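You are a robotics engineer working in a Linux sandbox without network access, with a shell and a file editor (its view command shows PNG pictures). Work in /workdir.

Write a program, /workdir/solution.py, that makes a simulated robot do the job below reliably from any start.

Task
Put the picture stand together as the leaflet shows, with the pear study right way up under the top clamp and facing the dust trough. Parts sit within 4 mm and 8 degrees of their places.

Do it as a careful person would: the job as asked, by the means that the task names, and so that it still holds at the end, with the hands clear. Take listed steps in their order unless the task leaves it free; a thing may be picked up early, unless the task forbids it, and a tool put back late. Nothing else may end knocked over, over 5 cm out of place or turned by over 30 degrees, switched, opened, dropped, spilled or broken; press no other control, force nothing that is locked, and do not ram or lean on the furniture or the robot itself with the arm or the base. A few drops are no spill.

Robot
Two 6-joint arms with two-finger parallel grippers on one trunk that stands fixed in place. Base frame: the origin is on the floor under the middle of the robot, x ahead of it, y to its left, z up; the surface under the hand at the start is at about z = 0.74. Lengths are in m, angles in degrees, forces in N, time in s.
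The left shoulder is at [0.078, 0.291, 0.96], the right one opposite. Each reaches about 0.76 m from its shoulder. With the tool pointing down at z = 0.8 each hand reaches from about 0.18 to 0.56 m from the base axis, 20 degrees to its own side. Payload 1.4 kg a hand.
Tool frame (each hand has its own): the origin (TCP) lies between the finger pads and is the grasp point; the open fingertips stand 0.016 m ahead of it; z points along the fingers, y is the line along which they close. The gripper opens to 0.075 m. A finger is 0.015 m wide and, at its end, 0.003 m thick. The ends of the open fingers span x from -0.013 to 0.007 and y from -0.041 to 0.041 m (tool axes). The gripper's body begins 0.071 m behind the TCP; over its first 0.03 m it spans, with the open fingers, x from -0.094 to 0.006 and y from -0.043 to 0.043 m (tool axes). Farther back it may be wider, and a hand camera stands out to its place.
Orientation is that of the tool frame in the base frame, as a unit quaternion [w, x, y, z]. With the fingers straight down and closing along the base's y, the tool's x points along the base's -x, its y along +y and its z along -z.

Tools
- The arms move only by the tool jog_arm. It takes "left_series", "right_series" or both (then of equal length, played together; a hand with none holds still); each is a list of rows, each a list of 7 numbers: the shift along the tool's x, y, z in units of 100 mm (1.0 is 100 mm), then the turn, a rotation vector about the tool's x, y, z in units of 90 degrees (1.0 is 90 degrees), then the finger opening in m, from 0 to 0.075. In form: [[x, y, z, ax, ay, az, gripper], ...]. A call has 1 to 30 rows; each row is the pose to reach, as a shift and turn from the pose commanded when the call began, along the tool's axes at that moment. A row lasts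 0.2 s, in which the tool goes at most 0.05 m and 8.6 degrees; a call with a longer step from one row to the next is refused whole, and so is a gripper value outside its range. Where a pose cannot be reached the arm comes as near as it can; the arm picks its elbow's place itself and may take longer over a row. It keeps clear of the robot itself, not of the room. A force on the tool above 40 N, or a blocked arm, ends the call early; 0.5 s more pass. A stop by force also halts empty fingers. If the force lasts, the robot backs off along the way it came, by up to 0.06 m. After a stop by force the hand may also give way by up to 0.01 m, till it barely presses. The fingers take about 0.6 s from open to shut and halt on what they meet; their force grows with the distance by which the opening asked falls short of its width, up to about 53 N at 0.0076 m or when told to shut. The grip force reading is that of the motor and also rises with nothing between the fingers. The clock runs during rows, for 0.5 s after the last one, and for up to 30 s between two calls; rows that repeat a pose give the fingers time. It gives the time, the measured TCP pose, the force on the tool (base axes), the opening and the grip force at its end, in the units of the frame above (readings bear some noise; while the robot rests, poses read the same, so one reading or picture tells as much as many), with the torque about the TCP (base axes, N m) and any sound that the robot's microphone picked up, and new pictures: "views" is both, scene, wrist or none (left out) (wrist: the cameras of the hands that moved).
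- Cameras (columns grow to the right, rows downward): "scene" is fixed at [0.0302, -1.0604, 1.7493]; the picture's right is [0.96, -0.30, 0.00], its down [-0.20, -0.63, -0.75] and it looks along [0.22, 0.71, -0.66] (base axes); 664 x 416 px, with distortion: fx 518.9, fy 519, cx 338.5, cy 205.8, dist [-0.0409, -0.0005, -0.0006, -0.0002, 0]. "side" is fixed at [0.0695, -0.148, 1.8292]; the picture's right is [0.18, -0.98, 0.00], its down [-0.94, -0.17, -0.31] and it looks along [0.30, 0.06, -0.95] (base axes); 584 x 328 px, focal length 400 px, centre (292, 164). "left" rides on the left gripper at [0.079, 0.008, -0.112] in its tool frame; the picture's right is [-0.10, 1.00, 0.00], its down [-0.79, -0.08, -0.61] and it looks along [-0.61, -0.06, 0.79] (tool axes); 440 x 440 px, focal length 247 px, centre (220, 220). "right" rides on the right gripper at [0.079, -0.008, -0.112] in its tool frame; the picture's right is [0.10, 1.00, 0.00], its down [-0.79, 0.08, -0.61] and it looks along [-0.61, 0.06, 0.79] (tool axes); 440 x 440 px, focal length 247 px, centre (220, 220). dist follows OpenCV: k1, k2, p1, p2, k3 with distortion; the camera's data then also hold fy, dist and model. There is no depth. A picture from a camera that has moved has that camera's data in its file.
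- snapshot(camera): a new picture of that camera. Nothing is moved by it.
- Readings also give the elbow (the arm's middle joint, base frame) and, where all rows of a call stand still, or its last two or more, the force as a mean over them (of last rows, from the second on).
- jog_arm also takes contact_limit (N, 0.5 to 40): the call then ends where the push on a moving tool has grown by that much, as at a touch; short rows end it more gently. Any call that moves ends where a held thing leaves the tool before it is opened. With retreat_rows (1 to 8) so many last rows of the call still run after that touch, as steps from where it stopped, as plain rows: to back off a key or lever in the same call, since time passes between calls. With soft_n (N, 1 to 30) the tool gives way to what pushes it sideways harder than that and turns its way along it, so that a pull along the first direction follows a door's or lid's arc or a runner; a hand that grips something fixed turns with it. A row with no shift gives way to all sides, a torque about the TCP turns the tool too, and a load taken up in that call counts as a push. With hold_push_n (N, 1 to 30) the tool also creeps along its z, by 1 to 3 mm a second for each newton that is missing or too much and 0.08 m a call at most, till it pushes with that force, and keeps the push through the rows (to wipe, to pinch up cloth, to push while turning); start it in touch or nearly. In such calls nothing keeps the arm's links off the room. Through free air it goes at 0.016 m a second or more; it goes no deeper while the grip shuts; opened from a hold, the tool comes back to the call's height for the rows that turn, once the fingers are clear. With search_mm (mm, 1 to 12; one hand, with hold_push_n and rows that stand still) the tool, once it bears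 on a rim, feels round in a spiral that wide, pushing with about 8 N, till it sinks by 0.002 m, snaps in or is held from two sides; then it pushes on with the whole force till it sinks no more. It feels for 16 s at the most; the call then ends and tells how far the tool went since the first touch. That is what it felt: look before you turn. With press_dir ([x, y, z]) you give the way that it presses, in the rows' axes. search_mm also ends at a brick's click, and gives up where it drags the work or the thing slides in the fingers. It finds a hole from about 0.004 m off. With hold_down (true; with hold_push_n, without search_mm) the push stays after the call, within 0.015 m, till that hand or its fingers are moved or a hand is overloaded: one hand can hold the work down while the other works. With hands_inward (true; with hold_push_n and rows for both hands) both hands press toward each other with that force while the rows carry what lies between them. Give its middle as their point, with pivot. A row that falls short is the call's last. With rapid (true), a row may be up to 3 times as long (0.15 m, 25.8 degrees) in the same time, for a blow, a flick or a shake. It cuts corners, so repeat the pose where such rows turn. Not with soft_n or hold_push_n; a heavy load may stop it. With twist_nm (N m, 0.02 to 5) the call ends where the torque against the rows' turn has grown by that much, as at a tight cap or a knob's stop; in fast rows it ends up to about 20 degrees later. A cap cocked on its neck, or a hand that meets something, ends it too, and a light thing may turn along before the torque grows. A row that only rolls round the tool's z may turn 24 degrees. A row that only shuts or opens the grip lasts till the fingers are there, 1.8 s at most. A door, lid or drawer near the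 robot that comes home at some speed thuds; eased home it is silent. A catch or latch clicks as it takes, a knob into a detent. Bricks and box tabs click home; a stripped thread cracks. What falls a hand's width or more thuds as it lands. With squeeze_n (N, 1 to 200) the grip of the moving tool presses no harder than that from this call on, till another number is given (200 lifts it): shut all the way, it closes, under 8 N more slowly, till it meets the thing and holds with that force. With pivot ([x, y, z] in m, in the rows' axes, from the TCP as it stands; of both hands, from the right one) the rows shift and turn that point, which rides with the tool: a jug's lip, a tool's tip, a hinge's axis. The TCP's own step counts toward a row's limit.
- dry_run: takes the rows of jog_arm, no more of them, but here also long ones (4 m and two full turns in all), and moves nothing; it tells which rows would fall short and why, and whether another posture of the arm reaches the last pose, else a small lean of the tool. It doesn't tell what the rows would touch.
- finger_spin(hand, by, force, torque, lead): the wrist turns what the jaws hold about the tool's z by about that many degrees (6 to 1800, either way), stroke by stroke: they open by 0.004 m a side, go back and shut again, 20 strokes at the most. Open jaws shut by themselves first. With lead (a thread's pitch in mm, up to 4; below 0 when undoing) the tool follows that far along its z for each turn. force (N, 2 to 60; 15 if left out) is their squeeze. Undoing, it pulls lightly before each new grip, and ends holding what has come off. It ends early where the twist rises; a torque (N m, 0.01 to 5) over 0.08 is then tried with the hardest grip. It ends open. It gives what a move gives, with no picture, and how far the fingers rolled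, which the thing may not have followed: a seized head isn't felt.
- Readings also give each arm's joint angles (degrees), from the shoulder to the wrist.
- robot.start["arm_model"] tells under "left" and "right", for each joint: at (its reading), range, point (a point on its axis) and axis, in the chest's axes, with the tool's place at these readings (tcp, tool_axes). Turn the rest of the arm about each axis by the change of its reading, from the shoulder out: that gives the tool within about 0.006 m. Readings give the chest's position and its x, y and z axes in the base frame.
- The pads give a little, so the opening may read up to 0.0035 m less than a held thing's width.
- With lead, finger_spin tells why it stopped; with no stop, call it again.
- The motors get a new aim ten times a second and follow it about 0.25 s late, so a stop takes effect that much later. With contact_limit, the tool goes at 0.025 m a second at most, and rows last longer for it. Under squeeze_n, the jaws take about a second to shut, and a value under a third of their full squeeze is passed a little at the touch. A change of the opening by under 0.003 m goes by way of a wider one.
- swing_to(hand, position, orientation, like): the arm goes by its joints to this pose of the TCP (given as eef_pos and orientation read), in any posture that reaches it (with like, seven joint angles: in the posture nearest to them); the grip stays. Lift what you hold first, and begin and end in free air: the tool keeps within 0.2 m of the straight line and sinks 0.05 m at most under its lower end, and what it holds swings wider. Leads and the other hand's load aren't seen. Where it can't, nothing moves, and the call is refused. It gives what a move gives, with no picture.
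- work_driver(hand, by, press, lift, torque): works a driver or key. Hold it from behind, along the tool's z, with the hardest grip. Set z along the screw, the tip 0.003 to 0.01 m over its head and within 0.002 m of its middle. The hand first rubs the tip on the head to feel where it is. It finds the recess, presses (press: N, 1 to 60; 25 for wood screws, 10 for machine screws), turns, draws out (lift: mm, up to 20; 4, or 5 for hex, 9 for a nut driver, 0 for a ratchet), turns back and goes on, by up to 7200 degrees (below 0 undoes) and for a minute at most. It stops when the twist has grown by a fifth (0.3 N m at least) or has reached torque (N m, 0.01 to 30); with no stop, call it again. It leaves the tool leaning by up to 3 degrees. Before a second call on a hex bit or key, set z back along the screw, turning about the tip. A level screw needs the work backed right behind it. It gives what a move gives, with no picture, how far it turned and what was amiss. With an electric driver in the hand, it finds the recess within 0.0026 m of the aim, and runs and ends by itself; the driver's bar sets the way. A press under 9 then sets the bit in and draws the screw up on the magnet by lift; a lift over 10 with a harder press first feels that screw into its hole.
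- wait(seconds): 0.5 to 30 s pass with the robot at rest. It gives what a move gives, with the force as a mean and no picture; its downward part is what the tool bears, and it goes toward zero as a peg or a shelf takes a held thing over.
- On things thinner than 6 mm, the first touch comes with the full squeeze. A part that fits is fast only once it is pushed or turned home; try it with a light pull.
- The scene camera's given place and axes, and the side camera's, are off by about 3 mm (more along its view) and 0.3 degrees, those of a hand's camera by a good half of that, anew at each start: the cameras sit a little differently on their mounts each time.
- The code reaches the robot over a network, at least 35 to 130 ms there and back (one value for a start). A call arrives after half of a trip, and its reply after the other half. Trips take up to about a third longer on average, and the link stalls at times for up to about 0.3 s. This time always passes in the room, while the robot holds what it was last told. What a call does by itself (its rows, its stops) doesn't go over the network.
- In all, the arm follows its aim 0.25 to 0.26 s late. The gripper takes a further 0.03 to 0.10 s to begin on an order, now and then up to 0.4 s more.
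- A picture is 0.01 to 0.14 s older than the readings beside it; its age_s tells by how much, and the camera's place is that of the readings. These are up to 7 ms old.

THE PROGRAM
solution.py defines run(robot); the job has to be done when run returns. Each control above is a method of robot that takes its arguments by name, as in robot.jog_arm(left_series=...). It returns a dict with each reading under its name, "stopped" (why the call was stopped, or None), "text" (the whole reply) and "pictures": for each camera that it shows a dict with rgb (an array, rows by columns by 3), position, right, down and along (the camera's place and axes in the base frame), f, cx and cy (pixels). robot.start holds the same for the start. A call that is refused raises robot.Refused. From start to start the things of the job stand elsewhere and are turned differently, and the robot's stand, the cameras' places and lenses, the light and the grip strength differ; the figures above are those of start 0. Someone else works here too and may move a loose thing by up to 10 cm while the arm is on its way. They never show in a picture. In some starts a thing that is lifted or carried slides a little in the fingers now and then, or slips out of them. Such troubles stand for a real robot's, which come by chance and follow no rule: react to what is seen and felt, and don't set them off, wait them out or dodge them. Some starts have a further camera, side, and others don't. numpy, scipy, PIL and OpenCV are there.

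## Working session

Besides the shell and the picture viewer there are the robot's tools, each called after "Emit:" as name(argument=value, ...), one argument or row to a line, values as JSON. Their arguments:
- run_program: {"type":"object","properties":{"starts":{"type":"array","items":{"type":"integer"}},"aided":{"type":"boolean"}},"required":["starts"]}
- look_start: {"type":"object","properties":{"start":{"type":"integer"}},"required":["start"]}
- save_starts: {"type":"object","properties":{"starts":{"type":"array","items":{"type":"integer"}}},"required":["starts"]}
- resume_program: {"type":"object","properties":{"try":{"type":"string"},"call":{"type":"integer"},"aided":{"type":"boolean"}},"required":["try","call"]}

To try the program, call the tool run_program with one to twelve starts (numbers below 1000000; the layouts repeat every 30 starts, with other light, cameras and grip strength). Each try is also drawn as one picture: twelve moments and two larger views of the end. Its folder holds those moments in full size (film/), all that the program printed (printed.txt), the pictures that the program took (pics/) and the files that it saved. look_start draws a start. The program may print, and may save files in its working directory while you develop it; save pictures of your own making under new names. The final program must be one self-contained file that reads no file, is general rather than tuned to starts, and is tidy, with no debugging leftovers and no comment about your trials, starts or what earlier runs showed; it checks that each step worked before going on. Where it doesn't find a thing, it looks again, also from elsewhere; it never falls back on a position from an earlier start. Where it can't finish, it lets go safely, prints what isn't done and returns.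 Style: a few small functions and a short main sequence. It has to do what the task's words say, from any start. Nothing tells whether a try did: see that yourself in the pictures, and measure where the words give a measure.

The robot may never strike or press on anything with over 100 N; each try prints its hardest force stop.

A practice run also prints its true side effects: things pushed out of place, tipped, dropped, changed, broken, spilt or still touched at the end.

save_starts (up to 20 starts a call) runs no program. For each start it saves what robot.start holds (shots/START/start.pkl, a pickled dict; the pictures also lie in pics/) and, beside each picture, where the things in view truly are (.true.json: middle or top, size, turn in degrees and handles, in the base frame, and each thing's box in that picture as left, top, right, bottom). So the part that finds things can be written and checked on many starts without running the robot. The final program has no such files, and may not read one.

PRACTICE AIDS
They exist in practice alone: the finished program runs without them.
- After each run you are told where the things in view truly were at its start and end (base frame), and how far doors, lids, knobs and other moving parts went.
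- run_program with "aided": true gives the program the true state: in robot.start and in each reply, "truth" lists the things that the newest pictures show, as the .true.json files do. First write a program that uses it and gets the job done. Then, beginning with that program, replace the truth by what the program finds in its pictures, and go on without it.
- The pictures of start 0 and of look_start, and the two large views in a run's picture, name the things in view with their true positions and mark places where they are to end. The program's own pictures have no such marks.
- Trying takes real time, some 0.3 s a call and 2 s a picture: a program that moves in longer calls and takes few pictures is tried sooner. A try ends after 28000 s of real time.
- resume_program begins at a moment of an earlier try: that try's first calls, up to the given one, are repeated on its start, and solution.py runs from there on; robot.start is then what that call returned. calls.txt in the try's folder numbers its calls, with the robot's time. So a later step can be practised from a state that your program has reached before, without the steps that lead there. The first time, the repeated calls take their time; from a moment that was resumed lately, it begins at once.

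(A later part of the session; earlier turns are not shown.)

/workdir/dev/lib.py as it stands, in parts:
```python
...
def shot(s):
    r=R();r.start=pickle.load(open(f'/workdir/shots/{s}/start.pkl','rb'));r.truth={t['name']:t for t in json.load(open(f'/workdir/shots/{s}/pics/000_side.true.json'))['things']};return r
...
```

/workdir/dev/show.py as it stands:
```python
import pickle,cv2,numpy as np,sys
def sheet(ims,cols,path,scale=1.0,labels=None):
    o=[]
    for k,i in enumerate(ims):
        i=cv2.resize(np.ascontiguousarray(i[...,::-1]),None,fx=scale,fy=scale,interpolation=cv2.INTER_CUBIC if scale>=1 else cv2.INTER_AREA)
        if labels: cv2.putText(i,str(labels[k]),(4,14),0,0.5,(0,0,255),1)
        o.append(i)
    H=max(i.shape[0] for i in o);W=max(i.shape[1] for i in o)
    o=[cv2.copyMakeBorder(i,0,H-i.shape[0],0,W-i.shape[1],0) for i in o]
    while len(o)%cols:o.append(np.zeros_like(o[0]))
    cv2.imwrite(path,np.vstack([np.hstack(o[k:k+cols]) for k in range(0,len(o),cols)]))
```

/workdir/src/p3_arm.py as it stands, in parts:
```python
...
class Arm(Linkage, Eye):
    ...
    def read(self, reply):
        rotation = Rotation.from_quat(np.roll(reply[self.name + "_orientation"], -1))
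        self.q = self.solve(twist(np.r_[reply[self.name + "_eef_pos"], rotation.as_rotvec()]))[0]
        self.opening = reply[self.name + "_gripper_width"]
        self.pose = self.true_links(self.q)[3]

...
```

```bash
cd /workdir && cat src/p4*.py
```

```text
# ---------------------------------------------------------------- seeing

def lookup(image, uv, *layer):
    index = np.clip(uv + 0.5, 0, np.array(image.shape[:-3:-1]) - 1).astype(int)
    return image[(*layer, index[..., 1], index[..., 0])]


def open_field(eye, arms):
    """The pixels of a camera that no arm covers."""
    field = eye.field()
    for centres, radii in (arm.balls(arm.q, arm.opening) for arm in arms if arm is not eye):
        for centre, radius in zip(apply(inv(eye.camera), centres), radii):
            if centre[2] > 0.4 * norm(centre):
                cv2.circle(field, eye.pixels(centre).astype(int).tolist(), int(radius / centre[2] * eye.focal), 0, -1)
    return cv2.erode(field, np.ones((9, 9), np.uint8), borderValue=0) > 0


class View:
    """A picture from a camera, taken where it is now."""

    def __init__(self, eye, arms, picture):
        self.eye, self.rgb, self.field = eye, picture["rgb"].astype(np.float32), open_field(eye, arms)
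        if "dist" in picture:
            lens = np.c_[np.eye(3, 2) * eye.focal, np.r_[eye.centre, 1]]
            self.rgb = cv2.undistort(self.rgb, lens, np.array(picture["dist"], float))
        smooth = cv2.GaussianBlur(self.rgb, (0, 0), 0.7)
        dx, dy = cv2.Sobel(smooth, -1, 1, 0) / 8, cv2.Sobel(smooth, -1, 0, 1) / 8
        cosine, sine = (dx * dx - dy * dy).sum(-1), (2 * dx * dy).sum(-1)
        contrast = np.sqrt(np.hypot(cosine, sine)) / (smooth.mean(-1) + 40)
        strength, angle = np.clip((contrast - 0.015) / (contrast + 0.04), 0, 1), np.arctan2(sine, cosine)
        layers = [strength * self.field * np.exp(4 * np.cos(angle - k * np.pi / 6) - 4) for k in range(12)]
        self.edges = {0: (255 * np.array(layers)).astype(np.uint8)}

    def agreement(self, poses, points, along, blur):
        """How well edge points lie on like-running edges, for each of their poses in the world."""
        if blur not in self.edges:
            disc = cv2.getStructuringElement(cv2.MORPH_ELLIPSE, (blur | 1, blur | 1))
            layers = np.array([cv2.GaussianBlur(cv2.dilate(layer, disc), (0, 0), 0.5 * blur) for layer in self.edges[0]])
            self.edges[blur] = ((layers - layers.mean(0)) * self.field).astype(np.int16)
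        poses = (inv(self.eye.camera) @ poses).astype(np.float32)
        points, along = apply(poses, points.astype(np.float32)), rotate(poses, along.astype(np.float32))
        run = along[..., :2] * points[..., 2:] - points[..., :2] * along[..., 2:]
        layer = np.round(np.arctan2(run[..., 0], -run[..., 1]) * 12 / np.pi).astype(int) % 12
        return lookup(self.edges[blur], self.eye.pixels(points), layer).mean(-1) / 255

    def outline(self, thing, things):
        """The thing's edge points that should show, and their directions, in the world."""
        shape, pose, camera = thing.shape, thing.pose, self.eye.camera
        points = apply(pose, shape.points + 0.2 * MM * shape.outward)
        shown = np.flatnonzero(lookup(self.field, self.eye.pixels(apply(inv(camera), points))))
        for other in things:
            back = inv(other.pose)
            shown = shown[~other.shape.hides((back @ camera)[:3, 3], apply(back, points[shown]))]
        return apply(pose, shape.points[shown]), rotate(pose, shape.along[shown])

    def beside(self, things):
        """This view without the edges that the things account for."""
        view, left = copy(self), np.ones(self.field.shape, np.uint8)
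        for points, along in (self.outline(thing, things) for thing in things):
            ends = self.eye.pixels(apply(inv(self.eye.camera), np.stack([points - 4 * MM * along, points + 4 * MM * along], 1)))
            cv2.polylines(left, list(ends.round().astype(np.int32)), False, 0, 4)
        view.edges = {0: self.edges[0] * left}
        return view

    def misses(self, points, along, reach):
        """Per edge point: pixels to the nearest edge, its weight, and pixels per m of motion."""
        camera = self.eye.camera
        points, along = apply(inv(camera), points), rotate(inv(camera), along)
        run = unit(along[:, :2] * points[:, 2:] - points[:, :2] * along[:, 2:])
        across, steps = run[:, ::-1] * [-1, 1], np.arange(-reach - 1, reach + 1.1, 0.5)
        line = self.eye.pixels(points)[:, None] + steps[:, None] * across[:, None]
        colours = sum(cv2.remap(self.rgb, (line + k * run[:, None]).astype(np.float32), None, cv2.INTER_CUBIC)
                      for k in (-1, 0, 1)) / 3
        change = norm(colours[:, 2:] - colours[:, :-2])
        before, here, after = change[:, :-2], change[:, 1:-1], change[:, 2:]
        peak = (here >= before) & (here > after) & lookup(self.field, line[:, 2:-2])
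        contrast = peak * here / (colours[:, 2:-2].mean(-1) + 40)
        offsets = steps[2:-2] + 0.25 * peak * (before - after) / np.minimum(before - 2 * here + after, -1e-6)
        best = np.arange(len(points)), (contrast / (contrast + 0.15) * np.exp(-(offsets / reach) ** 2)).argmax(1)
        weight = np.clip((contrast[best] - 0.025) / 0.06, 0, 1) / (1 + (3 * offsets[best] / reach) ** 2)
        slope = np.c_[across, -(across * points[:, :2]).sum(1) / points[:, 2]] * self.eye.focal / points[:, 2:]
        return offsets[best], weight, rotate(camera, slope)


def search(score, doubt, blurs, count=500):
    """Narrows a random cloud of small motions down to the one that scores best."""
    root, kept, width = np.linalg.cholesky(doubt), np.zeros((1, 6)), 1.3
    for blur in blurs:
        picks = kept[RANDOM.integers(len(kept), size=(3, count))]
        cloud = np.vstack([kept, picks[0] + 0.5 * (picks[1] - picks[2]) + width * RANDOM.normal(size=(count, 6))])
        merit = score(twist(cloud @ root.T), blur) - 0.002 * (cloud ** 2).sum(1)
        kept, width = cloud[np.argsort(-merit)[:25]], width * 0.45
    return root @ kept[0]


def thinned(points, along, count):
    some = np.argsort((np.arange(len(points)) * 0.618034 + RANDOM.random()) % 1)[:count]
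    return points[some], along[some]


def align_eye(view, things, landmarks):
    """Roughly corrects a camera's pose, so that things at known places fit its picture."""
    eye, outlines = view.eye, [view.outline(thing, things) for thing in landmarks]
    points, along = thinned(*map(np.vstack, zip(*outlines)), 200)
    doubt, tool = eye.pose_doubt(), eye.pose
    blurs, count = ((14, 10, 8, 6, 4, 2, 2), 1500) if doubt[3:, 3:].trace() > (1.5 * DEG) ** 2 else ((4, 2, 2), 200)
    if len(points) > 60:
        eye.nudge(search(lambda moves, blur: view.agreement(tool @ inv(tool @ moves), points, along, blur),
                         doubt, blurs, count))


def align_thing(views, things, thing, slack):
    """Roughly corrects a thing's pose, within its slack."""
    outlines = [(view, *thinned(*view.outline(thing, things), 120)) for view in views]
    outlines, pivot = [outline for outline in outlines if len(outline[1]) > 20], thing.pivot

    def score(moves, blur):
        return np.mean([view.agreement(pivot @ moves @ inv(pivot), *edges, blur) for view, *edges in outlines], 0)

    if outlines:
        thing.nudge(search(score, np.diag(slack ** 2), (8, 6, 4, 2, 2, 0)))


def refine(views, things, doubts, fitted=None):
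    """Fits the poses of hands and things, each held back by its doubt; gives the doubts left."""
    slots = {node: slice(6 * k, 6 * k + 6) for k, node in enumerate(doubts)}
    moved, prior = np.zeros(6 * len(slots)), np.zeros((6 * len(slots),) * 2)
    for node, slot in slots.items():
        prior[slot, slot] = inv(doubts[node])
    outlines = [(view, thing, inv(thing.pose), *view.outline(thing, things))
                for view in views for thing in fitted or things]
    for reach in (4, 3, 2.5, 2, 1.5, 1.5):
        normal, pull = prior.copy(), -prior @ moved
        for view, thing, undo, points, along in (outline for outline in outlines if len(outline[3])):
            points, along = apply(thing.pose @ undo, points), rotate(thing.pose @ undo, along)
            offsets, weight, slope = view.misses(points, along, reach)
            J = np.zeros((len(points), len(moved)))
            for node, sign in [(view.eye, -1)] + [(node, 1) for node in thing.chain()]:
                if node in slots:
                    back = inv(node.pivot)
                    J[:, slots[node]] += sign * np.c_[rotate(back, slope), np.cross(apply(back, points), rotate(back, slope))]
            normal += J.T @ (J * weight[:, None])
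            pull += J.T @ (weight * offsets)
        step = np.linalg.solve(normal, pull)
        moved += step
        for node, slot in slots.items():
            node.nudge(step[slot])
    return {node: inv(normal)[slot, slot] for node, slot in slots.items()}


def edge_weights(views, things, subjects):
    """For each of the subjects' edge points that should show: how well a picture bears it out."""
    outlines = [(view, *view.outline(thing, things)) for view in views for thing in subjects]
    weights = [view.misses(points, along, 2.5)[1] for view, points, along in outlines if len(points)]
    return np.concatenate(weights + [np.zeros(15)])


def support(views, things, subjects):
    return edge_weights(views, things, subjects).mean()


def distinct(poses, count):
    """The first few poses that are neither alike nor alike but for half a turn."""
    found = []
    while len(poses) and len(found) < count:
        found.append(poses[0])
        distance, angle = apart(poses[0], poses)
        poses = poses[(distance > 0.03) | (np.abs(angle - 90) < 70)]
    return found


def likeliest(views, poses, points, along):
    """The poses, best first, in which edge points agree best with the pictures."""
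    for sample, kept in ((32, 8000), (200, 4000)):
        edges = thinned(points, along, sample)
        merit = sum(view.agreement(poses, *edges, 8 if isinstance(view.eye, Arm) else 4) for view in views)
        poses = poses[np.argsort(-merit)[:kept]]
    return poses


def sightings(views, things, shape, rest):
    """Likely poses for a shape that lies anywhere on the table, turned up as in `rest`."""
    top = rotate(rest, shape.outward)[:, 2] > 0.5
    height = BOARD_TOP + 3 * MM - np.percentile(rotate(rest, shape.points)[:, 2], 20)
    spots = np.array(list(product(np.arange(0.2, 0.64, 0.008), np.arange(-0.72, 0.56, 0.012), [height])))
    spots = spots[sum(lookup(view.field, view.eye.pixels(apply(inv(view.eye.camera), spots))) for view in views) > 1]
    for thing in things[1:]:
        spots = spots[box_distance(thing.shape.bounds[None], apply(inv(thing.pose), spots)) > 8 * MM]
    poses = (shift(spots)[:, None] @ turn(Z, np.arange(0, 180, 6)) @ rest).reshape(-1, 4, 4)
    poses = likeliest([view.beside(things) for view in views], poses, shape.points[top], shape.along[top])
    return distinct(poses, 8)
```

```bash
cd /workdir && cat src/p5*.py
```

```text
# ---------------------------------------------------------------- the parts and how to hold them

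PAD, FINGER_ROOM, STAND_OFF, HOVER = 0.007, 0.018, 0.04, 0.01
HANDOVER_COST = 4


class Part(Thing):
    """A loose thing, with its seat on the foot and the ways in which a hand can hold it.

    tips: the points that meet the stand first; depth: how far it goes down from there;
    holds: per closing axis, the values of x, y and z at which the pads may lie. All in mm.
    """

    def __init__(self, name, shape, seat, depth, tips, holds, symmetry=1, wall=np.inf, slides=0):
        super().__init__(name, shape)
        self.seats = shift(np.array(seat) * MM) @ turn(Z, np.arange(symmetry) * 360 / symmetry)
        self.depth, self.tips, self.slides = depth * MM, np.array(tips) * MM, slides * MM
        self.widths = np.minimum(np.ptp(shape.bounds, axis=0), wall * MM)
        squares = {"x": turn(Z, -90), "y": np.eye(4), "z": turn(X, 90)}
        tilts = (turn(Y, np.arange(0, 360, 15))[:, None] @ turn(Z, [0, 180]) @ slide(Z, -PAD)).reshape(-1, 4, 4)
        grasps = np.vstack([shift(np.array(spot) * MM) @ squares[axis] @ tilts
                            for axis, values in holds.items() for spot in product(*values)])
        balls = hand_balls(self.width(grasps) + FINGER_ROOM)
        self.grasps = grasps[(shape.distance(apply(grasps, balls[..., :3])) - balls[..., 3]).min(-1) > 4 * MM]

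    def width(self, grasps):
        return self.widths[np.abs(grasps[..., :3, 1]).argmax(-1)]

    def lever(self, grasps):
        """How far the pads are from the part's middle, along each of its axes."""
        return (grasps @ slide(Z, PAD))[..., :3, 3] - self.shape.bounds.mean(0)


def stand_parts():
    """The parts in the leaflet's order."""
    along, heights = (-95, -65, -35, 0, 35, 65, 95), ((0,), (0,), (-10, 25, 55, 85, 115, 145, 178))
    uprights = [Part(f"{side} upright", UPRIGHT, (30, y, 52), 36, [(0, 0, -30)], dict(x=heights, y=heights), 4)
                for side, y in (("right", -85), ("left", 85))]
    return uprights + [
        Part("ledge", LEDGE, (21, 0, 68), 184, [(9, -85, -10), (9, 85, -10)], dict(x=((0,), along, (2, 7))), slides=77),
        Part("dust trough", TROUGH, (-38, 0, 27), 6, [(0, -90, -11), (0, 90, -11)],
             dict(x=((-19, 19), (-60, -30, 0, 30, 60), (4,)), y=((0,), (-89, 89), (4,))), 2, wall=1.5),
        Part("pear study", STUDY, (8, 0, 135), 8, [(0, -90, -65), (0, 90, -65)],
             dict(x=((0,), (-70, -35, 0, 35, 70), (-45, 0, 45)))),
        Part("top clamp", CLAMP, (21, 0, 200), 42, [(9, -85, 0), (9, 85, 0)], dict(x=((0,), along, (7, 14))))]


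# ---------------------------------------------------------------- planning

def strain(margin, gap):
    """The cost of coming near the arm's limits or near an obstacle."""
    return np.where((margin > 2) & (gap > MM), 6 / np.abs(margin) + 5 * MM / (np.abs(gap) + 1e-9), np.inf)


class Planner:
    """Knows where the arms and things are, and works out grasps, routes and vantage points."""

    def __init__(self, robot):
        self.arms = [Arm(robot, "left"), Arm(robot, "right")]
        self.board = Thing("work board", BOARD)
        self.foot = Thing("foot", FOOT, self.board, (20, 0, 0))
        self.parts = stand_parts()
        self.scenery = [Thing("room", ROOM, None, (0, 0, 0)), Thing("leaflet", LEAFLET, self.board, (160, 0, -10))]
        self.scenery[1].local = self.scenery[1].local @ turn(Y, 30)
        places = RANDOM.uniform([0.28, -0.1, 0.9], [0.42, 0.1, 1.08], (400, 3))
        self.meetings = twist(np.c_[places, Rotation.random(400, RANDOM).as_rotvec()])

    @property
    def things(self):
        return [self.board, self.foot] + [part for part in self.parts if part.local is not None]

    def other(self, arm):
        return self.arms[arm is self.arms[0]]

    def balls(self, arm, q, opening=None, without=()):
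        """Balls that fill an arm and what it holds."""
        centres, radii = arm.balls(q, arm.opening if opening is None else opening)
        for part in self.parts:
            if part.parent is arm and part not in without:
                grid = np.array(list(product(*(np.linspace(a, b, int((b - a) / 0.026) + 2) for a, b in part.shape.bounds.T))))
                centres = np.concatenate([centres, apply(arm.true_links(q)[3] @ part.local, grid)], -2)
                radii = np.r_[radii, np.zeros(len(grid))]
        return centres, radii

    def clearance(self, arm, q, opening=None, without=(), snug=1):
        """The least gap between an arm and all else; gaps at the fingertips count `snug` times."""
        centres, radii = self.balls(arm, q, opening, without)
        distances = [thing.shape.distance(apply(inv(thing.pose), centres))
                     for thing in self.scenery + self.things if thing not in without and not thing.held]
        gap, other = ((np.min(distances, 0) - radii) * np.where(radii < 4 * MM, snug, 1)).min(-1), self.other(arm)
        if other in without:
            return gap
        return np.minimum(gap, ball_gap(centres, radii, *self.balls(other, other.q, None, without)))

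    def rate(self, arm, part, tools, opening, alone=True):
        """The cost of each column of tool poses, which the arm is to pass through with a part."""
        q, margin = arm.reach(tools)
        margin, gap = margin.min(0), np.zeros(len(opening))
        fit, without = margin > 2, [part] + [self.other(arm)] * alone
        if fit.any():
            gap[fit] = self.clearance(arm, q[:, fit], opening[fit], without, snug=3).min(0)
        return strain(margin, gap)

    def picking_costs(self, arm, part):
        tools = part.pose @ part.grasps
        steps = np.array([tools @ slide(Z, -STAND_OFF), tools, slide(Z, 0.05) @ tools])
        return self.rate(arm, part, steps, part.width(part.grasps) + FINGER_ROOM) + 10 * norm(part.lever(part.grasps))

    def placing_costs(self, arm, part, grasps):
        """Costs by release pose and grasp, and those poses; some parts may slide the last bit."""
        costs, releases = [], []
        for seat, short in product(self.foot.pose @ part.seats, np.arange(0, part.slides + MM, 7 * MM)):
            tools = (slide(Z, np.linspace(short, part.depth + 2 * HOVER, 5)) @ seat)[:, None] @ grasps
            steps = np.vstack([tools, tools[:1] @ slide(Z, -0.025)])
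            costs.append(self.rate(arm, part, steps, part.width(grasps) + FINGER_ROOM) + 50 * short)
            releases.append(slide(Z, short) @ seat)
        return np.array(costs) + 20 * norm(part.lever(grasps)[:, :2]), releases

    def meeting_margins(self, arm, grasps):
        return arm.reach(self.meetings[:, None] @ grasps)[1]

    @staticmethod
    def hand_gaps(part, grasps, grasp):
        """The gaps between hands at each of the grasps and a hand at the one grasp."""
        ones, other = (hand_balls(part.width(g) + FINGER_ROOM) for g in (grasps, grasp))
        return ball_gap(apply(grasps, ones[..., :3]), other[:, 3], apply(grasp, other[:, :3]), other[:, 3])

    def onward_costs(self, arm, part, grasps):
        """What it takes to seat a part from each grasp, by way of the other hand if need be."""
        costs = np.minimum(self.placing_costs(arm, part, grasps)[0].min(0), 4 * HANDOVER_COST)
        theirs = self.placing_costs(self.other(arm), part, part.grasps)[0].min(0) + HANDOVER_COST
        useful = [k for k in np.argsort(theirs)[:25] if theirs[k] < costs.min() + 3]
        mine = self.meeting_margins(arm, grasps) > 8 if useful else None
        for k in useful:
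            meet = (mine & (self.meeting_margins(self.other(arm), part.grasps[k]) > 8)).sum(0) > 2
            apart_enough = self.hand_gaps(part, grasps, part.grasps[k]) > 0.016
            costs = np.where(meet & apart_enough, np.minimum(costs, theirs[k]), costs)
        return costs

    def plan_pick(self, part):
        """The best arm and grasp with which to take a part up."""
        options = []
        for arm in self.arms:
            costs = self.picking_costs(arm, part)
            grasps, costs = part.grasps[costs < np.inf], costs[costs < np.inf]
            if len(grasps):
                costs += self.onward_costs(arm, part, grasps)
                options.append((costs.min(), arm.name, arm, grasps[costs.argmin()]))
        if not options:
            raise Trouble(f"no hand can take the {part.name}")
        log("plan_pick", part.name, [(round(o[0], 1), o[1], describe(o[3])) for o in options])  # DEV
        return min(options)[2:]

    def plan_handover(self, part):
        """Where a held part is to meet the other hand, and that hand's grasp."""
        giver, taker, held = part.parent, self.other(part.parent), inv(part.local)
        gaps = self.hand_gaps(part, part.grasps, held)
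        grasps, gaps = part.grasps[gaps > 0.01], gaps[gaps > 0.01]
        q, margin = giver.reach(self.meetings @ held)
        giving = strain(margin, self.clearance(giver, q, without=[taker]) - 0.02)
        costs = giving[:, None] + self.onward_costs(taker, part, grasps) + 10 * norm(part.lever(grasps))
        rough = costs + strain(self.meeting_margins(taker, grasps), gaps)
        meetings, choices = np.unravel_index(np.argsort(rough, None)[:600], rough.shape)
        tools = self.meetings[meetings] @ grasps[choices]
        costs = costs[meetings, choices] + self.rate(taker, part, np.array([tools, tools @ slide(Z, -STAND_OFF)]),
                                                     part.width(grasps[choices]) + FINGER_ROOM, alone=False)
        if costs.min() == np.inf:
            raise Trouble(f"the hands cannot pass the {part.name}")
        log("plan_handover", part.name, round(costs.min(), 1), describe(grasps[choices[costs.argmin()]]))  # DEV
        return self.meetings[meetings[costs.argmin()]], grasps[choices[costs.argmin()]]

    def route(self, arm, goal):
        """Joint angles along a clear way to the goal, by two waypoints that are bred from random ones."""
        def curves(vias, count):
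            t = (1 - np.cos(np.linspace(0, np.pi, count)))[:, None] / 2
            return (1 - t) ** 3 * arm.q + 3 * t * (1 - t) * ((1 - t) * vias[:, :1] + t * vias[:, 1:]) + t ** 3 * goal

        ends = np.minimum(self.clearance(arm, np.array([arm.q, goal])), 0.03) - 2 * MM
        kept = np.linspace(arm.q, goal, 4)[None, 1:3]
        for generation, width in enumerate((0, 20, 35, 15, 50, 25, 10, 50, 25, 10, 5)):
            vias = np.vstack([kept, kept[RANDOM.integers(len(kept), size=40 * bool(width))]])
            vias[len(kept):] += RANDOM.normal(0, width, vias[len(kept):].shape) * RANDOM.random((len(vias) - len(kept), 2, 1))
            vias = np.clip(vias, arm.limits[0] + [0, 0, 24, 2, 14, 2], arm.limits[1] - [0, 0, 10, 2, 14, 2])
            paths = curves(vias, 36)
            steps = norm(np.diff(apply(arm.links(paths)[3], HAND_BALLS[[6, -1], :3]), axis=1)).max(-1)
            gone, gaps = np.c_[np.zeros(len(vias)), steps.cumsum(1)], self.clearance(arm, paths)
            wanted = np.minimum(np.minimum(ends[0] + 0.12 * gone, ends[1] + 0.12 * (gone[:, -1:] - gone)), 0.028)
            lack = (np.maximum(wanted - gaps, 0) / (np.maximum(wanted, 0) + 4 * MM)).max(1)
            order = np.argsort(5 * lack + gone[:, -1] + 10 * np.maximum(wanted - gaps, 0).mean(1))
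            kept, lack = vias[order[:5]], lack[order[0]]
            if lack <= 0.04 * generation:
                break
        if lack > 0.6:
            raise Trouble(f"the {arm.name} arm finds no clear way")
        span = np.abs(np.diff(curves(kept, 36)[0], axis=0)).max(1).sum()
        return curves(kept, int(span / 5) + 3)[0, 1:]

    def sharpness(self, arm, q, points):
        """How well the hand's camera would place a group of points, as an information matrix."""
        cameras = arm.true_links(q)[3] @ arm.mount
        eyes = cameras[:, None, :3, 3]
        rays, ranges = unit(points - eyes), norm(points - eyes)
        seen = lookup(open_field(arm, []), arm.pixels(apply(inv(cameras), points)))
        for thing in self.things:
            seen &= ~thing.shape.hides(apply(inv(thing.pose), eyes), apply(inv(thing.pose), points))
        centres, radii = self.other(arm).balls(self.other(arm).q, self.other(arm).opening)
        depths = rays @ np.swapaxes(centres - eyes, 1, 2)
        crossed = norm(centres - eyes)[:, None] ** 2 - depths ** 2 < (radii + 4 * MM) ** 2
        seen &= ~(crossed & (depths > 0) & (depths < ranges[..., None] + 0.05)).any(-1)
        weights = seen * seen.mean(1, keepdims=True) ** 2 / np.maximum(ranges, 0.2) ** 2 / len(points)
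        return weights.sum(1)[:, None, None] * np.eye(3) - np.einsum("np,npi,npj->nij", weights, rays, rays)

    def vantage(self, arm, groups, sweep=(), steepness=0.1):
        """Joint angles from which a hand sees groups of points best, clear of the other arm's sweep."""
        count, other = int(5000 / (1 - steepness)), self.other(arm)
        aims = twist(np.c_[np.vstack(groups).mean(0) + RANDOM.normal(0, 0.03, (count, 3)),
                           Rotation.random(count, RANDOM).as_rotvec()])
        aims = aims[aims[:, 2, 2] < -steepness]
        cameras = aims @ slide(Z, -RANDOM.uniform(0.18, 0.45, len(aims))) @ turn(X, -24)
        q, margin = arm.reach(cameras @ inv(arm.mount))
        q = np.vstack([arm.q, q[margin > 5][:700]])
        gaps = [self.clearance(arm, q)] + [ball_gap(*self.balls(arm, q), *self.balls(other, step)) for step in sweep]
        q = q[np.min(gaps, 0) > 0.04][:300]
        if not len(q):
            raise Trouble(f"the {arm.name} hand finds no place to look from")
        merit = -0.006 * np.abs(q - arm.q).max(1)
        for points, weight in [(points, 1 / len(groups)) for points in groups] + [(edge_points([self.foot]), 0.3)]:
            known = 0.2 * np.eye(3) + bool(len(sweep)) * self.sharpness(other, other.q[None], points)
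            merit += weight * np.linalg.slogdet(known + self.sharpness(arm, q, points))[1]
        return q[merit.argmax()]


def edge_points(things, near=None):
    """Some points just outside the things' edges: from all over, or those next to a place."""
    points = np.vstack([apply(thing.pose, thing.shape.points + MM * thing.shape.outward) for thing in things])
    if near is not None:
        points = points[np.argsort(norm(points - near))[:60]]
    return RANDOM.permutation(points)[:30]
```

```bash
cd /workdir && cat src/p6*.py src/p7*.py
```

```text
# ---------------------------------------------------------------- finding things

PARKED = np.array([-60.0, 0, 95, 80, 90, 0])
SURE = 0.5  # the share of a thing's edges that must be borne out for it to count as seen
AT_REST, IN_HAND, ROUGHLY = spread(0.4, 0.4), spread((3, 0.5, 3), (0.7, 3, 0.7)), spread(6, (4, 10, 3))


class Watcher(Planner):
    """Keeps the poses of hands and things up to date with the cameras."""

    def __init__(self, robot):
        super().__init__(robot)
        self.robot, self.scene = robot, Eye("scene", robot.start["pictures"]["scene"])

    def travel(self, arm, q):
        if np.abs(q - arm.q).max() > 1:
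            arm.follow(self.route(arm, q))

    def photograph(self, eyes):
        reply = self.robot.wait(seconds=0.5)
        for arm in self.arms:
            arm.read(reply)
        return [View(eye, self.arms, self.robot.snapshot(camera=eye.name)["pictures"][eye.name]) for eye in eyes]

    def orient(self, view, unsure=()):
        """Finds a camera's pose from the things at rest; tells whether its picture bears that out."""
        eye, things, start = view.eye, self.things, view.eye.pose
        landmarks, results = [thing for thing in things if not thing.held and thing not in unsure], []
        for _ in range(4):
            eye.pose = start
            align_eye(view, things, landmarks)
            left = refine([view], things, {eye: eye.pose_doubt()}, landmarks)
            results.append((support([view], things, [self.board, self.foot]), eye.pose, left[eye]))
            if results[-1][0] > 0.68:
                break
        share, eye.pose, doubt = max(results, key=lambda result: result[0])
        log("orient", eye.name, np.round([r[0] for r in results], 2), untwist(inv(start) @ eye.pose) / spread(1, 1))  # DEV
        if share < SURE:
            eye.pose = start
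        return share >= SURE

    def look(self, eyes, subject=None, slack=None):
        """Takes pictures and fits the hands' poses to them, and a subject's within its slack."""
        views, things = self.photograph(eyes), self.things
        oriented = [view.eye for view in views if self.orient(view, [subject])]
        doubts = {eye: eye.pose_doubt() for eye in eyes}
        doubts.update({thing: np.diag(AT_REST ** 2) for thing in things[1:]})
        if subject:
            align_thing(views, things, subject, slack)
            doubts[subject] = np.diag(slack ** 2)
        left = refine(views, things, doubts)
        for arm in set(oriented) & set(self.arms):
            arm.learn(arm.q, arm.pose, left[arm])
        keep(self, views, subject)  # DEV
        return views

    def find_board(self):
        """Finds the board with all that has its place on it."""
        uprights, study = self.parts[:2], self.parts[4]
        for part, place in zip(uprights + [study], [(105, 220, 34), (105, 310, 34), (80, -265, 69)]):
            part.parent, part.local = self.board, shift(np.array(place) * MM)
        self.board.put(np.eye(4))
        tops = [(thing, thing.shape.outward[:, 2] > 0) for thing in (self.board, self.foot)]
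        edges = map(np.vstack, zip(*[(apply(t.pose, t.shape.points[top]), t.shape.along[top]) for t, top in tops]))
        points, along = edges
        for eye in [self.scene, self.scene]:
            view, results = self.photograph([eye])[0], []
            poses = twist(RANDOM.uniform([0.3, -0.45, BOARD_TOP, 0, 0, -0.4], [0.6, 0.3, BOARD_TOP, 0, 0, 0.4], (60000, 6)))
            for pose in distinct(likeliest([view], poses, points, along), 6):
                self.board.put(pose)
                for _ in range(3):
                    refine([view], self.things, {self.board: np.diag(spread((10, 10, 0.01), (0.001, 0.001, 2)) ** 2)})
                results.append((support([view], self.things, self.things), self.board.pose))
            self.board.put(max(results, key=lambda result: result[0])[1])
            log("board", np.round([r[0] for r in results], 2), untwist(self.board.pose) / spread(1, 1))  # DEV
            if self.orient(view):
                return
        raise Trouble("the work board is not to be seen")

    def inspect(self, arm, points):
        self.travel(arm, self.vantage(arm, [points], steepness=0.85))
        return self.look([arm])

    def rests(self, part):
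        """Whether a part's pose is that of a thing that lies on others without reaching into them."""
        others = [self.scenery[0]] + [thing for thing in self.things if thing is not part]
        core = apply(part.pose, part.shape.points - 4 * MM * part.shape.outward)
        gaps = np.min([thing.shape.distance(apply(inv(thing.pose), core)) for thing in others], 0)
        return gaps.min() < 0.011 and (gaps == 0).mean() < 0.02

    def best_fit(self, views, part, guesses):
        """Fits a part from each guess, keeps the best fit and gives its support."""
        results = []
        for guess in guesses:
            part.put(guess, self.board)
            align_thing(views, self.things, part, ROUGHLY)
            refine(views, self.things, {part: np.diag(ROUGHLY ** 2)}, [part])
            weights = edge_weights(views, self.things, [part]) * self.rests(part)
            results.append(((weights - 0.45).sum(), weights.mean(), part.pose))
        _, share, pose = max(results, key=lambda result: result[0])
        part.put(pose, self.board)
        log("best_fit", part.name, [(int(r[0]), round(float(r[1]), 2), "=" * int(apart(pose, r[2])[0] < 0.004 and apart(pose, r[2])[1] < 5)) for r in sorted(results, key=lambda r: -r[0])[:9]], untwist(pose) / spread(1, 1))  # DEV
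        keep(self, views, part)  # DEV
        return share

    def nearest_arm(self, point):
        return min(self.arms, key=lambda arm: norm(arm.base - point))

    def find(self, part):
        for eye in [self.scene] + self.arms:
            part.local = None
            views = self.look([eye])
            guesses = sightings(views[0], self.things, part, np.eye(4))
            if guesses and self.best_fit(views, part, [guess @ turn(Z, a) for guess in guesses for a in (0, 180)]) > SURE:
                guess, points, part.local = part.pose, edge_points([part]), None
                views = self.inspect(self.nearest_arm(guess[:3, 3]), points)
                if self.best_fit(views, part, guess @ turn(Z, [0, 180, 0, 180])) > SURE:
                    return
        part.local = None
        raise Trouble(f"the {part.name} is not to be seen")

    def survey(self):
        for arm in self.arms:
            arm.follow(np.linspace(arm.q, PARKED, 20))
        self.find_board()
        patch = np.array(list(product(np.linspace(-0.22, 0.12, 6), np.linspace(-0.2, 0.2, 7), [0.03])))
        for arm in self.arms:
            for y in (0.12, 0.3):
                self.inspect(arm, apply(self.board.pose, patch - arm.sign * y * Y))
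            self.travel(arm, PARKED)
        self.look([self.scene])
# ---------------------------------------------------------------- putting together

class Fitter(Watcher):
    """Takes the parts up and seats them."""

    def move(self, arm, pose):
        self.travel(arm, arm.reach(pose)[0])

    def grasp(self, arm, part, grasp):
        """Closes a hand on a part, after a last look at it from close by."""
        arm.set_grip(part.width(grasp) + FINGER_ROOM)
        self.move(arm, part.pose @ grasp @ slide(Z, -STAND_OFF))
        views = self.look([arm], part, spread(2, 1.5))
        if support(views, self.things, [part]) < 0.4:
            raise Trouble(f"the {part.name} is not where it was")
        arm.settle(part.pose @ grasp @ slide(Z, -0.025), 3 * MM)
        arm.settle(part.pose @ grasp, 2 * MM)
        log("grasp error", untwist(inv(part.pose @ grasp) @ arm.pose) / spread(1, 1))  # DEV
        arm.set_grip(0)
        log("closed", arm.opening, untwist(inv(part.pose @ grasp) @ arm.pose) / spread(1, 1))  # DEV
        if abs(arm.opening + MM - part.width(grasp)) > 3.5 * MM:
            raise Trouble(f"the fingers missed the {part.name}")
        slip = untwist(inv(arm.pose) @ part.pose @ grasp) * [1, 0, 1, 0, 1, 0]
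        part.put(arm.pose @ twist(slip) @ inv(grasp), arm)

    def let_go(self, arm):
        arm.set_grip(min(arm.opening + FINGER_ROOM, WIDE_OPEN))
        arm.glide(arm.pose @ slide(Z, -0.025))

    def pick(self, part):
        arm, grasp = self.plan_pick(part)
        self.travel(self.other(arm), PARKED)
        self.grasp(arm, part, grasp)
        arm.glide(slide(Z, 0.05) @ arm.pose, 0.008)

    def hand_over(self, part):
        giver, (meeting, grasp) = part.parent, self.plan_handover(part)
        self.move(giver, meeting @ inv(part.local))
        self.grasp(self.other(giver), part, grasp)
        self.let_go(giver)
        self.travel(giver, PARKED)

    def misfit(self, part, seat):
        """Where the part's tips are, as seen from where they first meet the stand."""
        return apply(part.pose, part.tips) - apply(slide(Z, part.depth) @ seat, part.tips)

    def line_up(self, part, seat):
        arm = part.parent
        for height in (2 * HOVER, HOVER):
            arm.settle(slide(Z, part.depth + height) @ seat @ inv(part.local), points=apply(part.local, part.tips))
            log("before look", self.misfit(part, seat).ravel() / MM)  # DEV
            self.look(self.arms, part, IN_HAND)
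            log("after look", self.misfit(part, seat).ravel() / MM, untwist(inv(seat) @ part.pose)[3:] / DEG)  # DEV

    def enter(self, part, seat):
        arm, first = part.parent, min(part.depth, 8 * MM)
        for attempt in range(8):
            mouth = shift(np.r_[RANDOM.normal(0, 0.15 * MM * attempt, 2), part.depth]) @ seat @ inv(part.local)
            arm.settle(slide(Z, 5 * MM) @ mouth, points=apply(part.local, part.tips), tries=3)
            log("peck from", self.misfit(part, seat).ravel() / MM)  # DEV
            arm.glide(slide(Z, -first) @ mouth, 2 * MM, press=1)
            log("peck to  ", self.misfit(part, seat).ravel() / MM)  # DEV
            if self.misfit(part, seat)[:, 2].max() > -3.5 * MM:
                angles = np.arange(0, 720, 60) * DEG
                circle = np.c_[np.cos(angles), np.sin(angles), 0 * angles] * 1.5 * MM - first * Z
                arm.follow(arm.reach(shift(np.vstack([circle, -first * Z])) @ mouth)[0], press=1)
                log("wiggle to", self.misfit(part, seat).ravel() / MM)  # DEV
            if self.misfit(part, seat)[:, 2].max() < -3.5 * MM:
                self.look(self.arms, part, IN_HAND)
                log("seen", self.misfit(part, seat).ravel() / MM)  # DEV
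                if self.misfit(part, seat)[:, 2].max() < -3 * MM:
                    return
            arm.glide(slide(Z, 12 * MM) @ mouth, 5 * MM)
        raise Trouble(f"the {part.name} does not go in")

    def fit(self, part):
        self.pick(part)
        for _ in range(3):
            costs, releases = self.placing_costs(part.parent, part, inv(part.local)[None])
            log("placing cost", costs.min())  # DEV
            if costs.min() < 12:
                break
            self.hand_over(part)
        arm, release = part.parent, releases[costs.argmin()]
        seat = min(self.foot.pose @ part.seats, key=lambda pose: apart(pose, release)[1])
        self.move(arm, slide(Z, part.depth + 2 * HOVER) @ seat @ inv(part.local))
        others = [thing for thing in self.things if thing is not part]
        groups = [edge_points(things, tip) for tip in apply(part.pose, part.tips) for things in ([part], others)]
        sweep = np.linspace(arm.q, arm.reach(release @ inv(part.local))[0], 3)
        self.travel(self.other(arm), self.vantage(self.other(arm), groups, True, sweep))
        self.line_up(part, seat)
        self.enter(part, seat)
        arm.glide(release @ inv(part.local), 6 * MM, press=3)
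        log("down", (self.misfit(part, seat) + part.depth * Z).ravel() / MM, "short", (release - seat)[2, 3] / MM)  # DEV
        if not part.slides:
            arm.glide(release @ inv(part.local), press=10)
            log("pressed", (self.misfit(part, seat) + part.depth * Z).ravel() / MM)  # DEV
        self.look(self.arms, part, IN_HAND)
        log("seen", untwist(inv(seat) @ part.pose) / spread(1, 1))  # DEV
        arm.follow([arm.q])
        part.put(seat, self.foot)
        self.let_go(arm)
        self.look(self.arms, part, spread(3, 2))
        log("seated", untwist(inv(seat) @ part.pose) / spread(1, 1), "foot", untwist(self.foot.local) / spread(1, 1))  # DEV


def run(robot):
    fitter = Fitter(robot)
    fitter.survey()
    for part in fitter.parts:
        fitter.fit(part)
```

```bash
cd /workdir && ls runs shots && ls runs/012_start0 && cat dev/t11.py dev/t15.py && cat shots/0/pics/000_side.true.json
```

```text
runs:
003_start0
004_start29
005_start29
006_start29
007_start29
007_start8
007_start9
008_start8
009_start29
010_start29
011_start29
012_start0
012_start1
012_start11
012_start12
012_start13
012_start2
012_start23
012_start3
012_start4
012_start5
012_start6
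012_start9

shots:
0
1
10
11
12
13
14
15
16
17
18
19
2
20
21
22
23
24
25
26
27
28
29
3
4
5
6
7
8
9
calls.txt
film
film.png
look001.jpg
look001.pkl
look002.jpg
look002.pkl
look003.jpg
look003.pkl
look004.jpg
look004.pkl
look005.jpg
look005.pkl
moves.pkl
pics
printed.txt
solution.py
exec(open('dev/lib.py').read())
def setup(s):
    r=shot(s);P=Planner(r);T=r.truth
    P.board.put(shift(np.r_[T['picture stand work board']['centre'][:2],.75]))
    u1,u2,le,tr,st,cl=P.parts
    u1.put(P.board.pose@shift(np.array([105,220,34])*MM));u2.put(P.board.pose@shift(np.array([105,310,34])*MM));st.put(P.board.pose@shift(np.array([80,-265,69])*MM))
    for p,n in((le,'grooved ledge'),(tr,'dust trough'),(cl,'top clamp')):p.put(shift(np.array(T[n]['centre']))@turn(Z,T[n]['yaw']+90))
    for a in P.arms:a.q=np.array([-60.,0,95,80,90,0]);a.pose=a.true_links(a.q)[3]
    return P
def go(P,a,T):
    q=a.reach(T)[0] if T.ndim==2 else T
    t=time.time()
    try:n=len(P.route(a,q))
    except Trouble as e:n=str(e)
    print('    route',a.name,n,round(time.time()-t,1));at(a,q)
def at(a,T):
    a.q=a.reach(T)[0] if T.ndim==2 else T;a.pose=a.true_links(a.q)[3]
if __name__=='__main__':
  for s in map(int,sys.argv[1:]):
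    P=setup(s);print('=====',s,P.board.pose[:2,3])
    for p in P.parts:
      try:
        t=time.time();a,g=P.plan_pick(p);print('    n',len(p.grasps),'t',round(time.time()-t,1))
        at(P.other(a),np.array([-60.,0,95,80,90,0]))
        a.opening=p.width(g)+FINGER_ROOM;go(P,a,p.pose@g@slide(Z,-STAND_OFF));at(a,p.pose@g);p.put(p.pose,a);at(a,slide(Z,.05)@a.pose)
        for k in range(3):
            c,rel=P.placing_costs(a,p,inv(p.local)[None])
            if c.min()<12:break
            t=time.time();M,g=P.plan_handover(p);print('    t',round(time.time()-t,1));go(P,a,M@inv(p.local));b=P.other(a);b.opening=p.width(g)+FINGER_ROOM;go(P,b,M@g@slide(Z,-STAND_OFF));at(b,M@g);p.put(p.pose,b);at(a,a.pose@slide(Z,-STAND_OFF));go(P,a,np.array([-60.,0,95,80,90,0]));a=b
        R_=rel[c.argmin()];seat=(P.foot.pose@p.seats)[0];print('    place',a.name,round(c.min(),1),'short',round(R_[2,3]-seat[2,3],3))
        H=R_.copy();H[2,3]=seat[2,3]+p.depth+.02;go(P,a,H@inv(p.local))
        tips=apply(p.pose,p.tips);t=time.time();b=P.other(a)
        q=P.vantage(b,[edge_points(th,x) for x in tips for th in([p],[y for y in P.things if y is not p])],True,[a.reach(R_@inv(p.local))[0]]);t=time.time()-t;go(P,b,q)
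        print('    vantage',round(t,1),b.camera[:3,3]-tips.mean(0),'own',a.camera[:3,3]-tips.mean(0))
        at(a,R_@inv(p.local)@slide(Z,-.025))
      except Trouble as e:print('   TROUBLE',e)
      p.put((P.foot.pose@p.seats)[0],P.foot);go(P,a,np.array([-60.,0,95,80,90,0]))
exec(open('dev/lib.py').read())
for run in sys.argv[1:]:
    run=os.path.basename(run)
    if not os.path.exists(f'runs/{run}/look005.pkl'):continue
    s=int(run.split('start')[1]);r=shot(s%30);w=Watcher(r);V=[]
    for n in range(1,6):V+=load(w,run,n,frozen=True)[0]
    B=w.board.pose@inv(shift(np.r_[r.truth['picture stand work board']['centre'][:2],.75]))
    print('==',run)
    for k,n in((2,'grooved ledge'),(5,'top clamp'),(3,'dust trough')):
        p=w.parts[k];t=time.time();G=sightings(V,w.things,p.shape,np.eye(4));t1=time.time()-t;print('     cands',[int(norm(g[:3,3]-r.truth[n]['centre'])/MM) for g in G])
        w.best_fit(V,p,[g@turn(Z,a) for g in G for a in (0,180)[:3-len(p.seats)]])
        w.best_fit(V,p,[p.pose@turn(Z,a)@turn(Y,b) for b in(-15,0,15) for a in (0,180)[:3-len(p.seats)]])
        T=inv(B)@p.pose;c=apply(T,p.shape.bounds.mean(0)[None])[0];tr=r.truth[n]
        print('   ',n,'err',(c-tr['centre'])/MM,'yaw',round((np.degrees(np.arctan2(-T[0,1],T[1,1]))-90-tr['yaw']+180)%360-180,1),'tilt',round(np.degrees(np.arccos(T[2,2])),1),tr['tilt'],'t',round(t1,1),round(time.time()-t,1))
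{"time_s": 0.0, "things": [{"name": "square upright", "centre": [0.518, 0.16, 0.864], "size": [0.018, 0.018, 0.22], "yaw": -90.0, "tilt": 0, "foot_top_z": [0.754, 0.974], "box": [197, 75, 219, 116]}, {"name": "square upright", "centre": [0.518, 0.07, 0.864], "size": [0.018, 0.018, 0.22], "yaw": -90.0, "tilt": 0, "foot_top_z": [0.754, 0.974], "box": [233, 81, 246, 103]}, {"name": "grooved ledge", "centre": [0.256, 0.179, 0.758], "size": [0.216, 0.05, 0.02], "yaw": -89.0, "tilt": 18, "foot_top_z": [0.74, 0.776], "box": [147, 186, 228, 216]}, {"name": "small pear study", "centre": [0.493, -0.415, 0.819], "size": [0.18, 0.005, 0.13], "yaw": -90.0, "tilt": 0, "foot_top_z": [0.754, 0.884], "box": [381, 134, 462, 162]}, {"name": "top clamp", "centre": [0.413, 0.11, 0.768], "size": [0.216, 0.05, 0.028], "yaw": -90.0, "tilt": 0, "foot_top_z": [0.754, 0.782], "box": [192, 136, 238, 162]}, {"name": "dust trough", "centre": [0.306, -0.456, 0.761], "size": [0.18, 0.04, 0.022], "yaw": -54.0, "tilt": 0, "foot_top_z": [0.75, 0.772], "box": [389, 203, 455, 246]}, {"name": "stand foot", "centre": [0.433, -0.15, 0.779], "size": [0.25, 0.15, 0.058], "yaw": -90.0, "tilt": 0, "foot_top_z": [0.75, 0.808], "box": [288, 129, 364, 195]}, {"name": "picture stand work board", "centre": [0.413, -0.15, 0.76], "size": [0.76, 0.3, 0.04], "yaw": -90.0, "tilt": 0, "foot_top_z": [0.74, 0.78], "box": [173, 100, 453, 247]}]}
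```

View /workdir/start0/pics/000_scene.png

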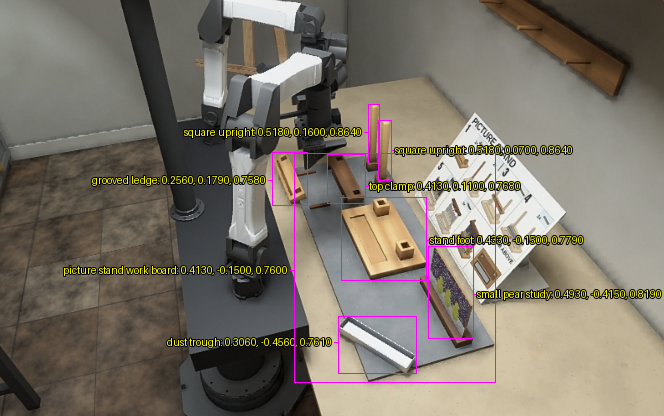

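View /workdir/start0/pics/000_side.png

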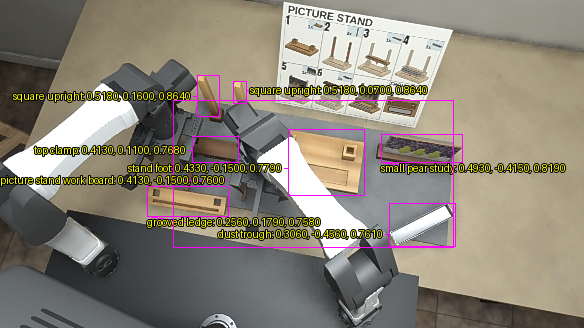

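```bash
cd /workdir && cat > dev/t18.py <<'E'
exec(open('dev/lib.py').read())
for s in range(30):
    r=shot(s);T=r.truth;b=np.array(T['picture stand work board']['centre']);b[2]=.75
    o=f"{s:2d} {b[0]:.3f} {b[1]:.2f} {'side' if 'side' in r.start['pictures'] else '    '}"
    for n in('grooved ledge','top clamp','dust trough'):
        if n in T:
            t=T[n];o+=' | %5d %5d %3d yaw%5d tilt%3d'%(*((np.array(t['centre'])-b)*1000).round(),(t['yaw']+90+180)%360-180,t['tilt'])
    print(o)
E
./py dev/t18.py; cat py
```

```text
 0 0.413 -0.15 side |  -157   329   8 yaw    1 tilt 18 |     0   260  18 yaw    0 tilt  0 |  -107  -306  11 yaw   36 tilt  0
 1 0.463 -0.15 side |  -165   161   7 yaw -177 tilt 13 |    10   372  14 yaw  -92 tilt 28 |  -127  -194  11 yaw -167 tilt  0
 2 0.463 -0.20 side |  -136   230  16 yaw    4 tilt 22 |     0   260  18 yaw    0 tilt  0 |   -34  -233  11 yaw  168 tilt  0
 3 0.463 -0.10 side |   -83   326  17 yaw  -20 tilt  4 |    33   344  18 yaw -175 tilt  9 |   -77  -235  11 yaw -120 tilt  0
 4 0.413 -0.20 side |  -137   219  16 yaw   20 tilt 13 |     0   260  18 yaw    0 tilt  0 |  -137  -246  11 yaw  173 tilt  0
 5 0.413 -0.10 side |  -124   260  15 yaw   29 tilt  3 |    38   350  17 yaw  170 tilt  8 |  -113  -129  11 yaw    1 tilt  0
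 6 0.463 -0.15 side |  -138   194  15 yaw -172 tilt 22 |     0   260  18 yaw    0 tilt  0 |  -139  -207  11 yaw -176 tilt  0
 7 0.463 -0.15 side |  -100   260  18 yaw    0 tilt  0 |     0   260  18 yaw    0 tilt  0 |  -110  -268  11 yaw  171 tilt  0
 8 0.413 -0.10 side |  -174   253   6 yaw    3 tilt 11 |     0   260  18 yaw    0 tilt  0 |  -103  -315  11 yaw  -23 tilt  0
 9 0.413 -0.10 side |  -151   163  11 yaw    7 tilt 19 |     0   260  18 yaw    0 tilt  0 |  -117  -248  11 yaw   55 tilt  0
10 0.413 -0.25 side |  -118   201  17 yaw    5 tilt  4 |     0   260  18 yaw    0 tilt  0 |   -41  -318  11 yaw  -23 tilt  0
11 0.413 -0.20 side |   -91   301  16 yaw  172 tilt  3 |    30   302  16 yaw  171 tilt  2 |   -67  -245  11 yaw   65 tilt  0
12 0.413 -0.10 side |   -64   289  17 yaw   -1 tilt 16 |     0   260  18 yaw    0 tilt  0 |  -104  -258  11 yaw  -82 tilt  0
13 0.463 -0.20 side |  -115   299  16 yaw -167 tilt  3 |     0   260  18 yaw    0 tilt  0 |  -165  -211   8 yaw   -7 tilt 13
14 0.413 -0.15 side |  -100   260  18 yaw    0 tilt  0 |     0   260  18 yaw    0 tilt  0 |  -132  -118  11 yaw   -3 tilt  0
15 0.463 -0.25 side |  -100   260  18 yaw    0 tilt  0 |     0   260  18 yaw    0 tilt  0 |   -78  -234  11 yaw   44 tilt  0
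16 0.413 -0.05 side |  -155    21   9 yaw    8 tilt 13 |     0   260  18 yaw    0 tilt  0 |  -107  -280  11 yaw  164 tilt  0
17 0.463 -0.10 side |  -129   218  16 yaw   21 tilt  3 |     0   260  18 yaw    0 tilt  0 |   -62  -342  11 yaw -123 tilt  0
18 0.413 -0.15 side |  -134   175  17 yaw -174 tilt 22 |     0   260  18 yaw    0 tilt  0 |  -100  -190  11 yaw    2 tilt  0
19 0.413 -0.20 side |  -128   299  16 yaw  177 tilt  3 |     0   260  18 yaw    0 tilt  0 |   -96  -336  11 yaw   60 tilt  0
20 0.463 -0.20 side |   -81   371  15 yaw  173 tilt  8 |     0   260  18 yaw    0 tilt  0 |  -111  -178  11 yaw    3 tilt  0
21 0.413 -0.25 side |  -168   148   6 yaw -180 tilt 14 |     0   260  18 yaw    0 tilt  0 |  -120  -326  11 yaw  -25 tilt  0
22 0.413 -0.15 side |  -162   212   8 yaw  173 tilt 12 |     0   260  18 yaw    0 tilt  0 |  -143  -312  11 yaw -172 tilt  0
23 0.463 -0.20 side |  -105   350  17 yaw -158 tilt  9 |    63   386  12 yaw   -4 tilt 25 |  -102  -162  11 yaw   89 tilt  0
24 0.413 -0.20 side |  -127   336  18 yaw -172 tilt  0 |     0   260  18 yaw    0 tilt  0 |   -33  -269  11 yaw    0 tilt  0
25 0.463 -0.15 side |  -144   278  13 yaw -176 tilt 22 |   -21   273  18 yaw    0 tilt  0 |   -95  -316  11 yaw  -47 tilt  0
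26 0.413 -0.10 side |  -146   277  14 yaw  162 tilt 11 |     0   260  18 yaw    0 tilt  0 |   -45  -325  11 yaw  159 tilt  0
27 0.463 -0.10 side |  -110   297  16 yaw    5 tilt  3 |     0   260  18 yaw    0 tilt  0 |  -140  -299  11 yaw -157 tilt  0
28 0.413 -0.05 side |  -106   274  18 yaw  -10 tilt  0 |    35   341  17 yaw -177 tilt  8 |   -97  -276  11 yaw -146 tilt  0
29 0.413 -0.15 side |  -100   260  18 yaw    0 tilt  0 |     0   260  18 yaw    0 tilt  0 |   -59  -348  11 yaw   77 tilt  0
#!/bin/bash
export OMP_NUM_THREADS=1 OPENBLAS_NUM_THREADS=1
ulimit -v 3000000
exec timeout ${TMO:-550} python3 "$@"
```

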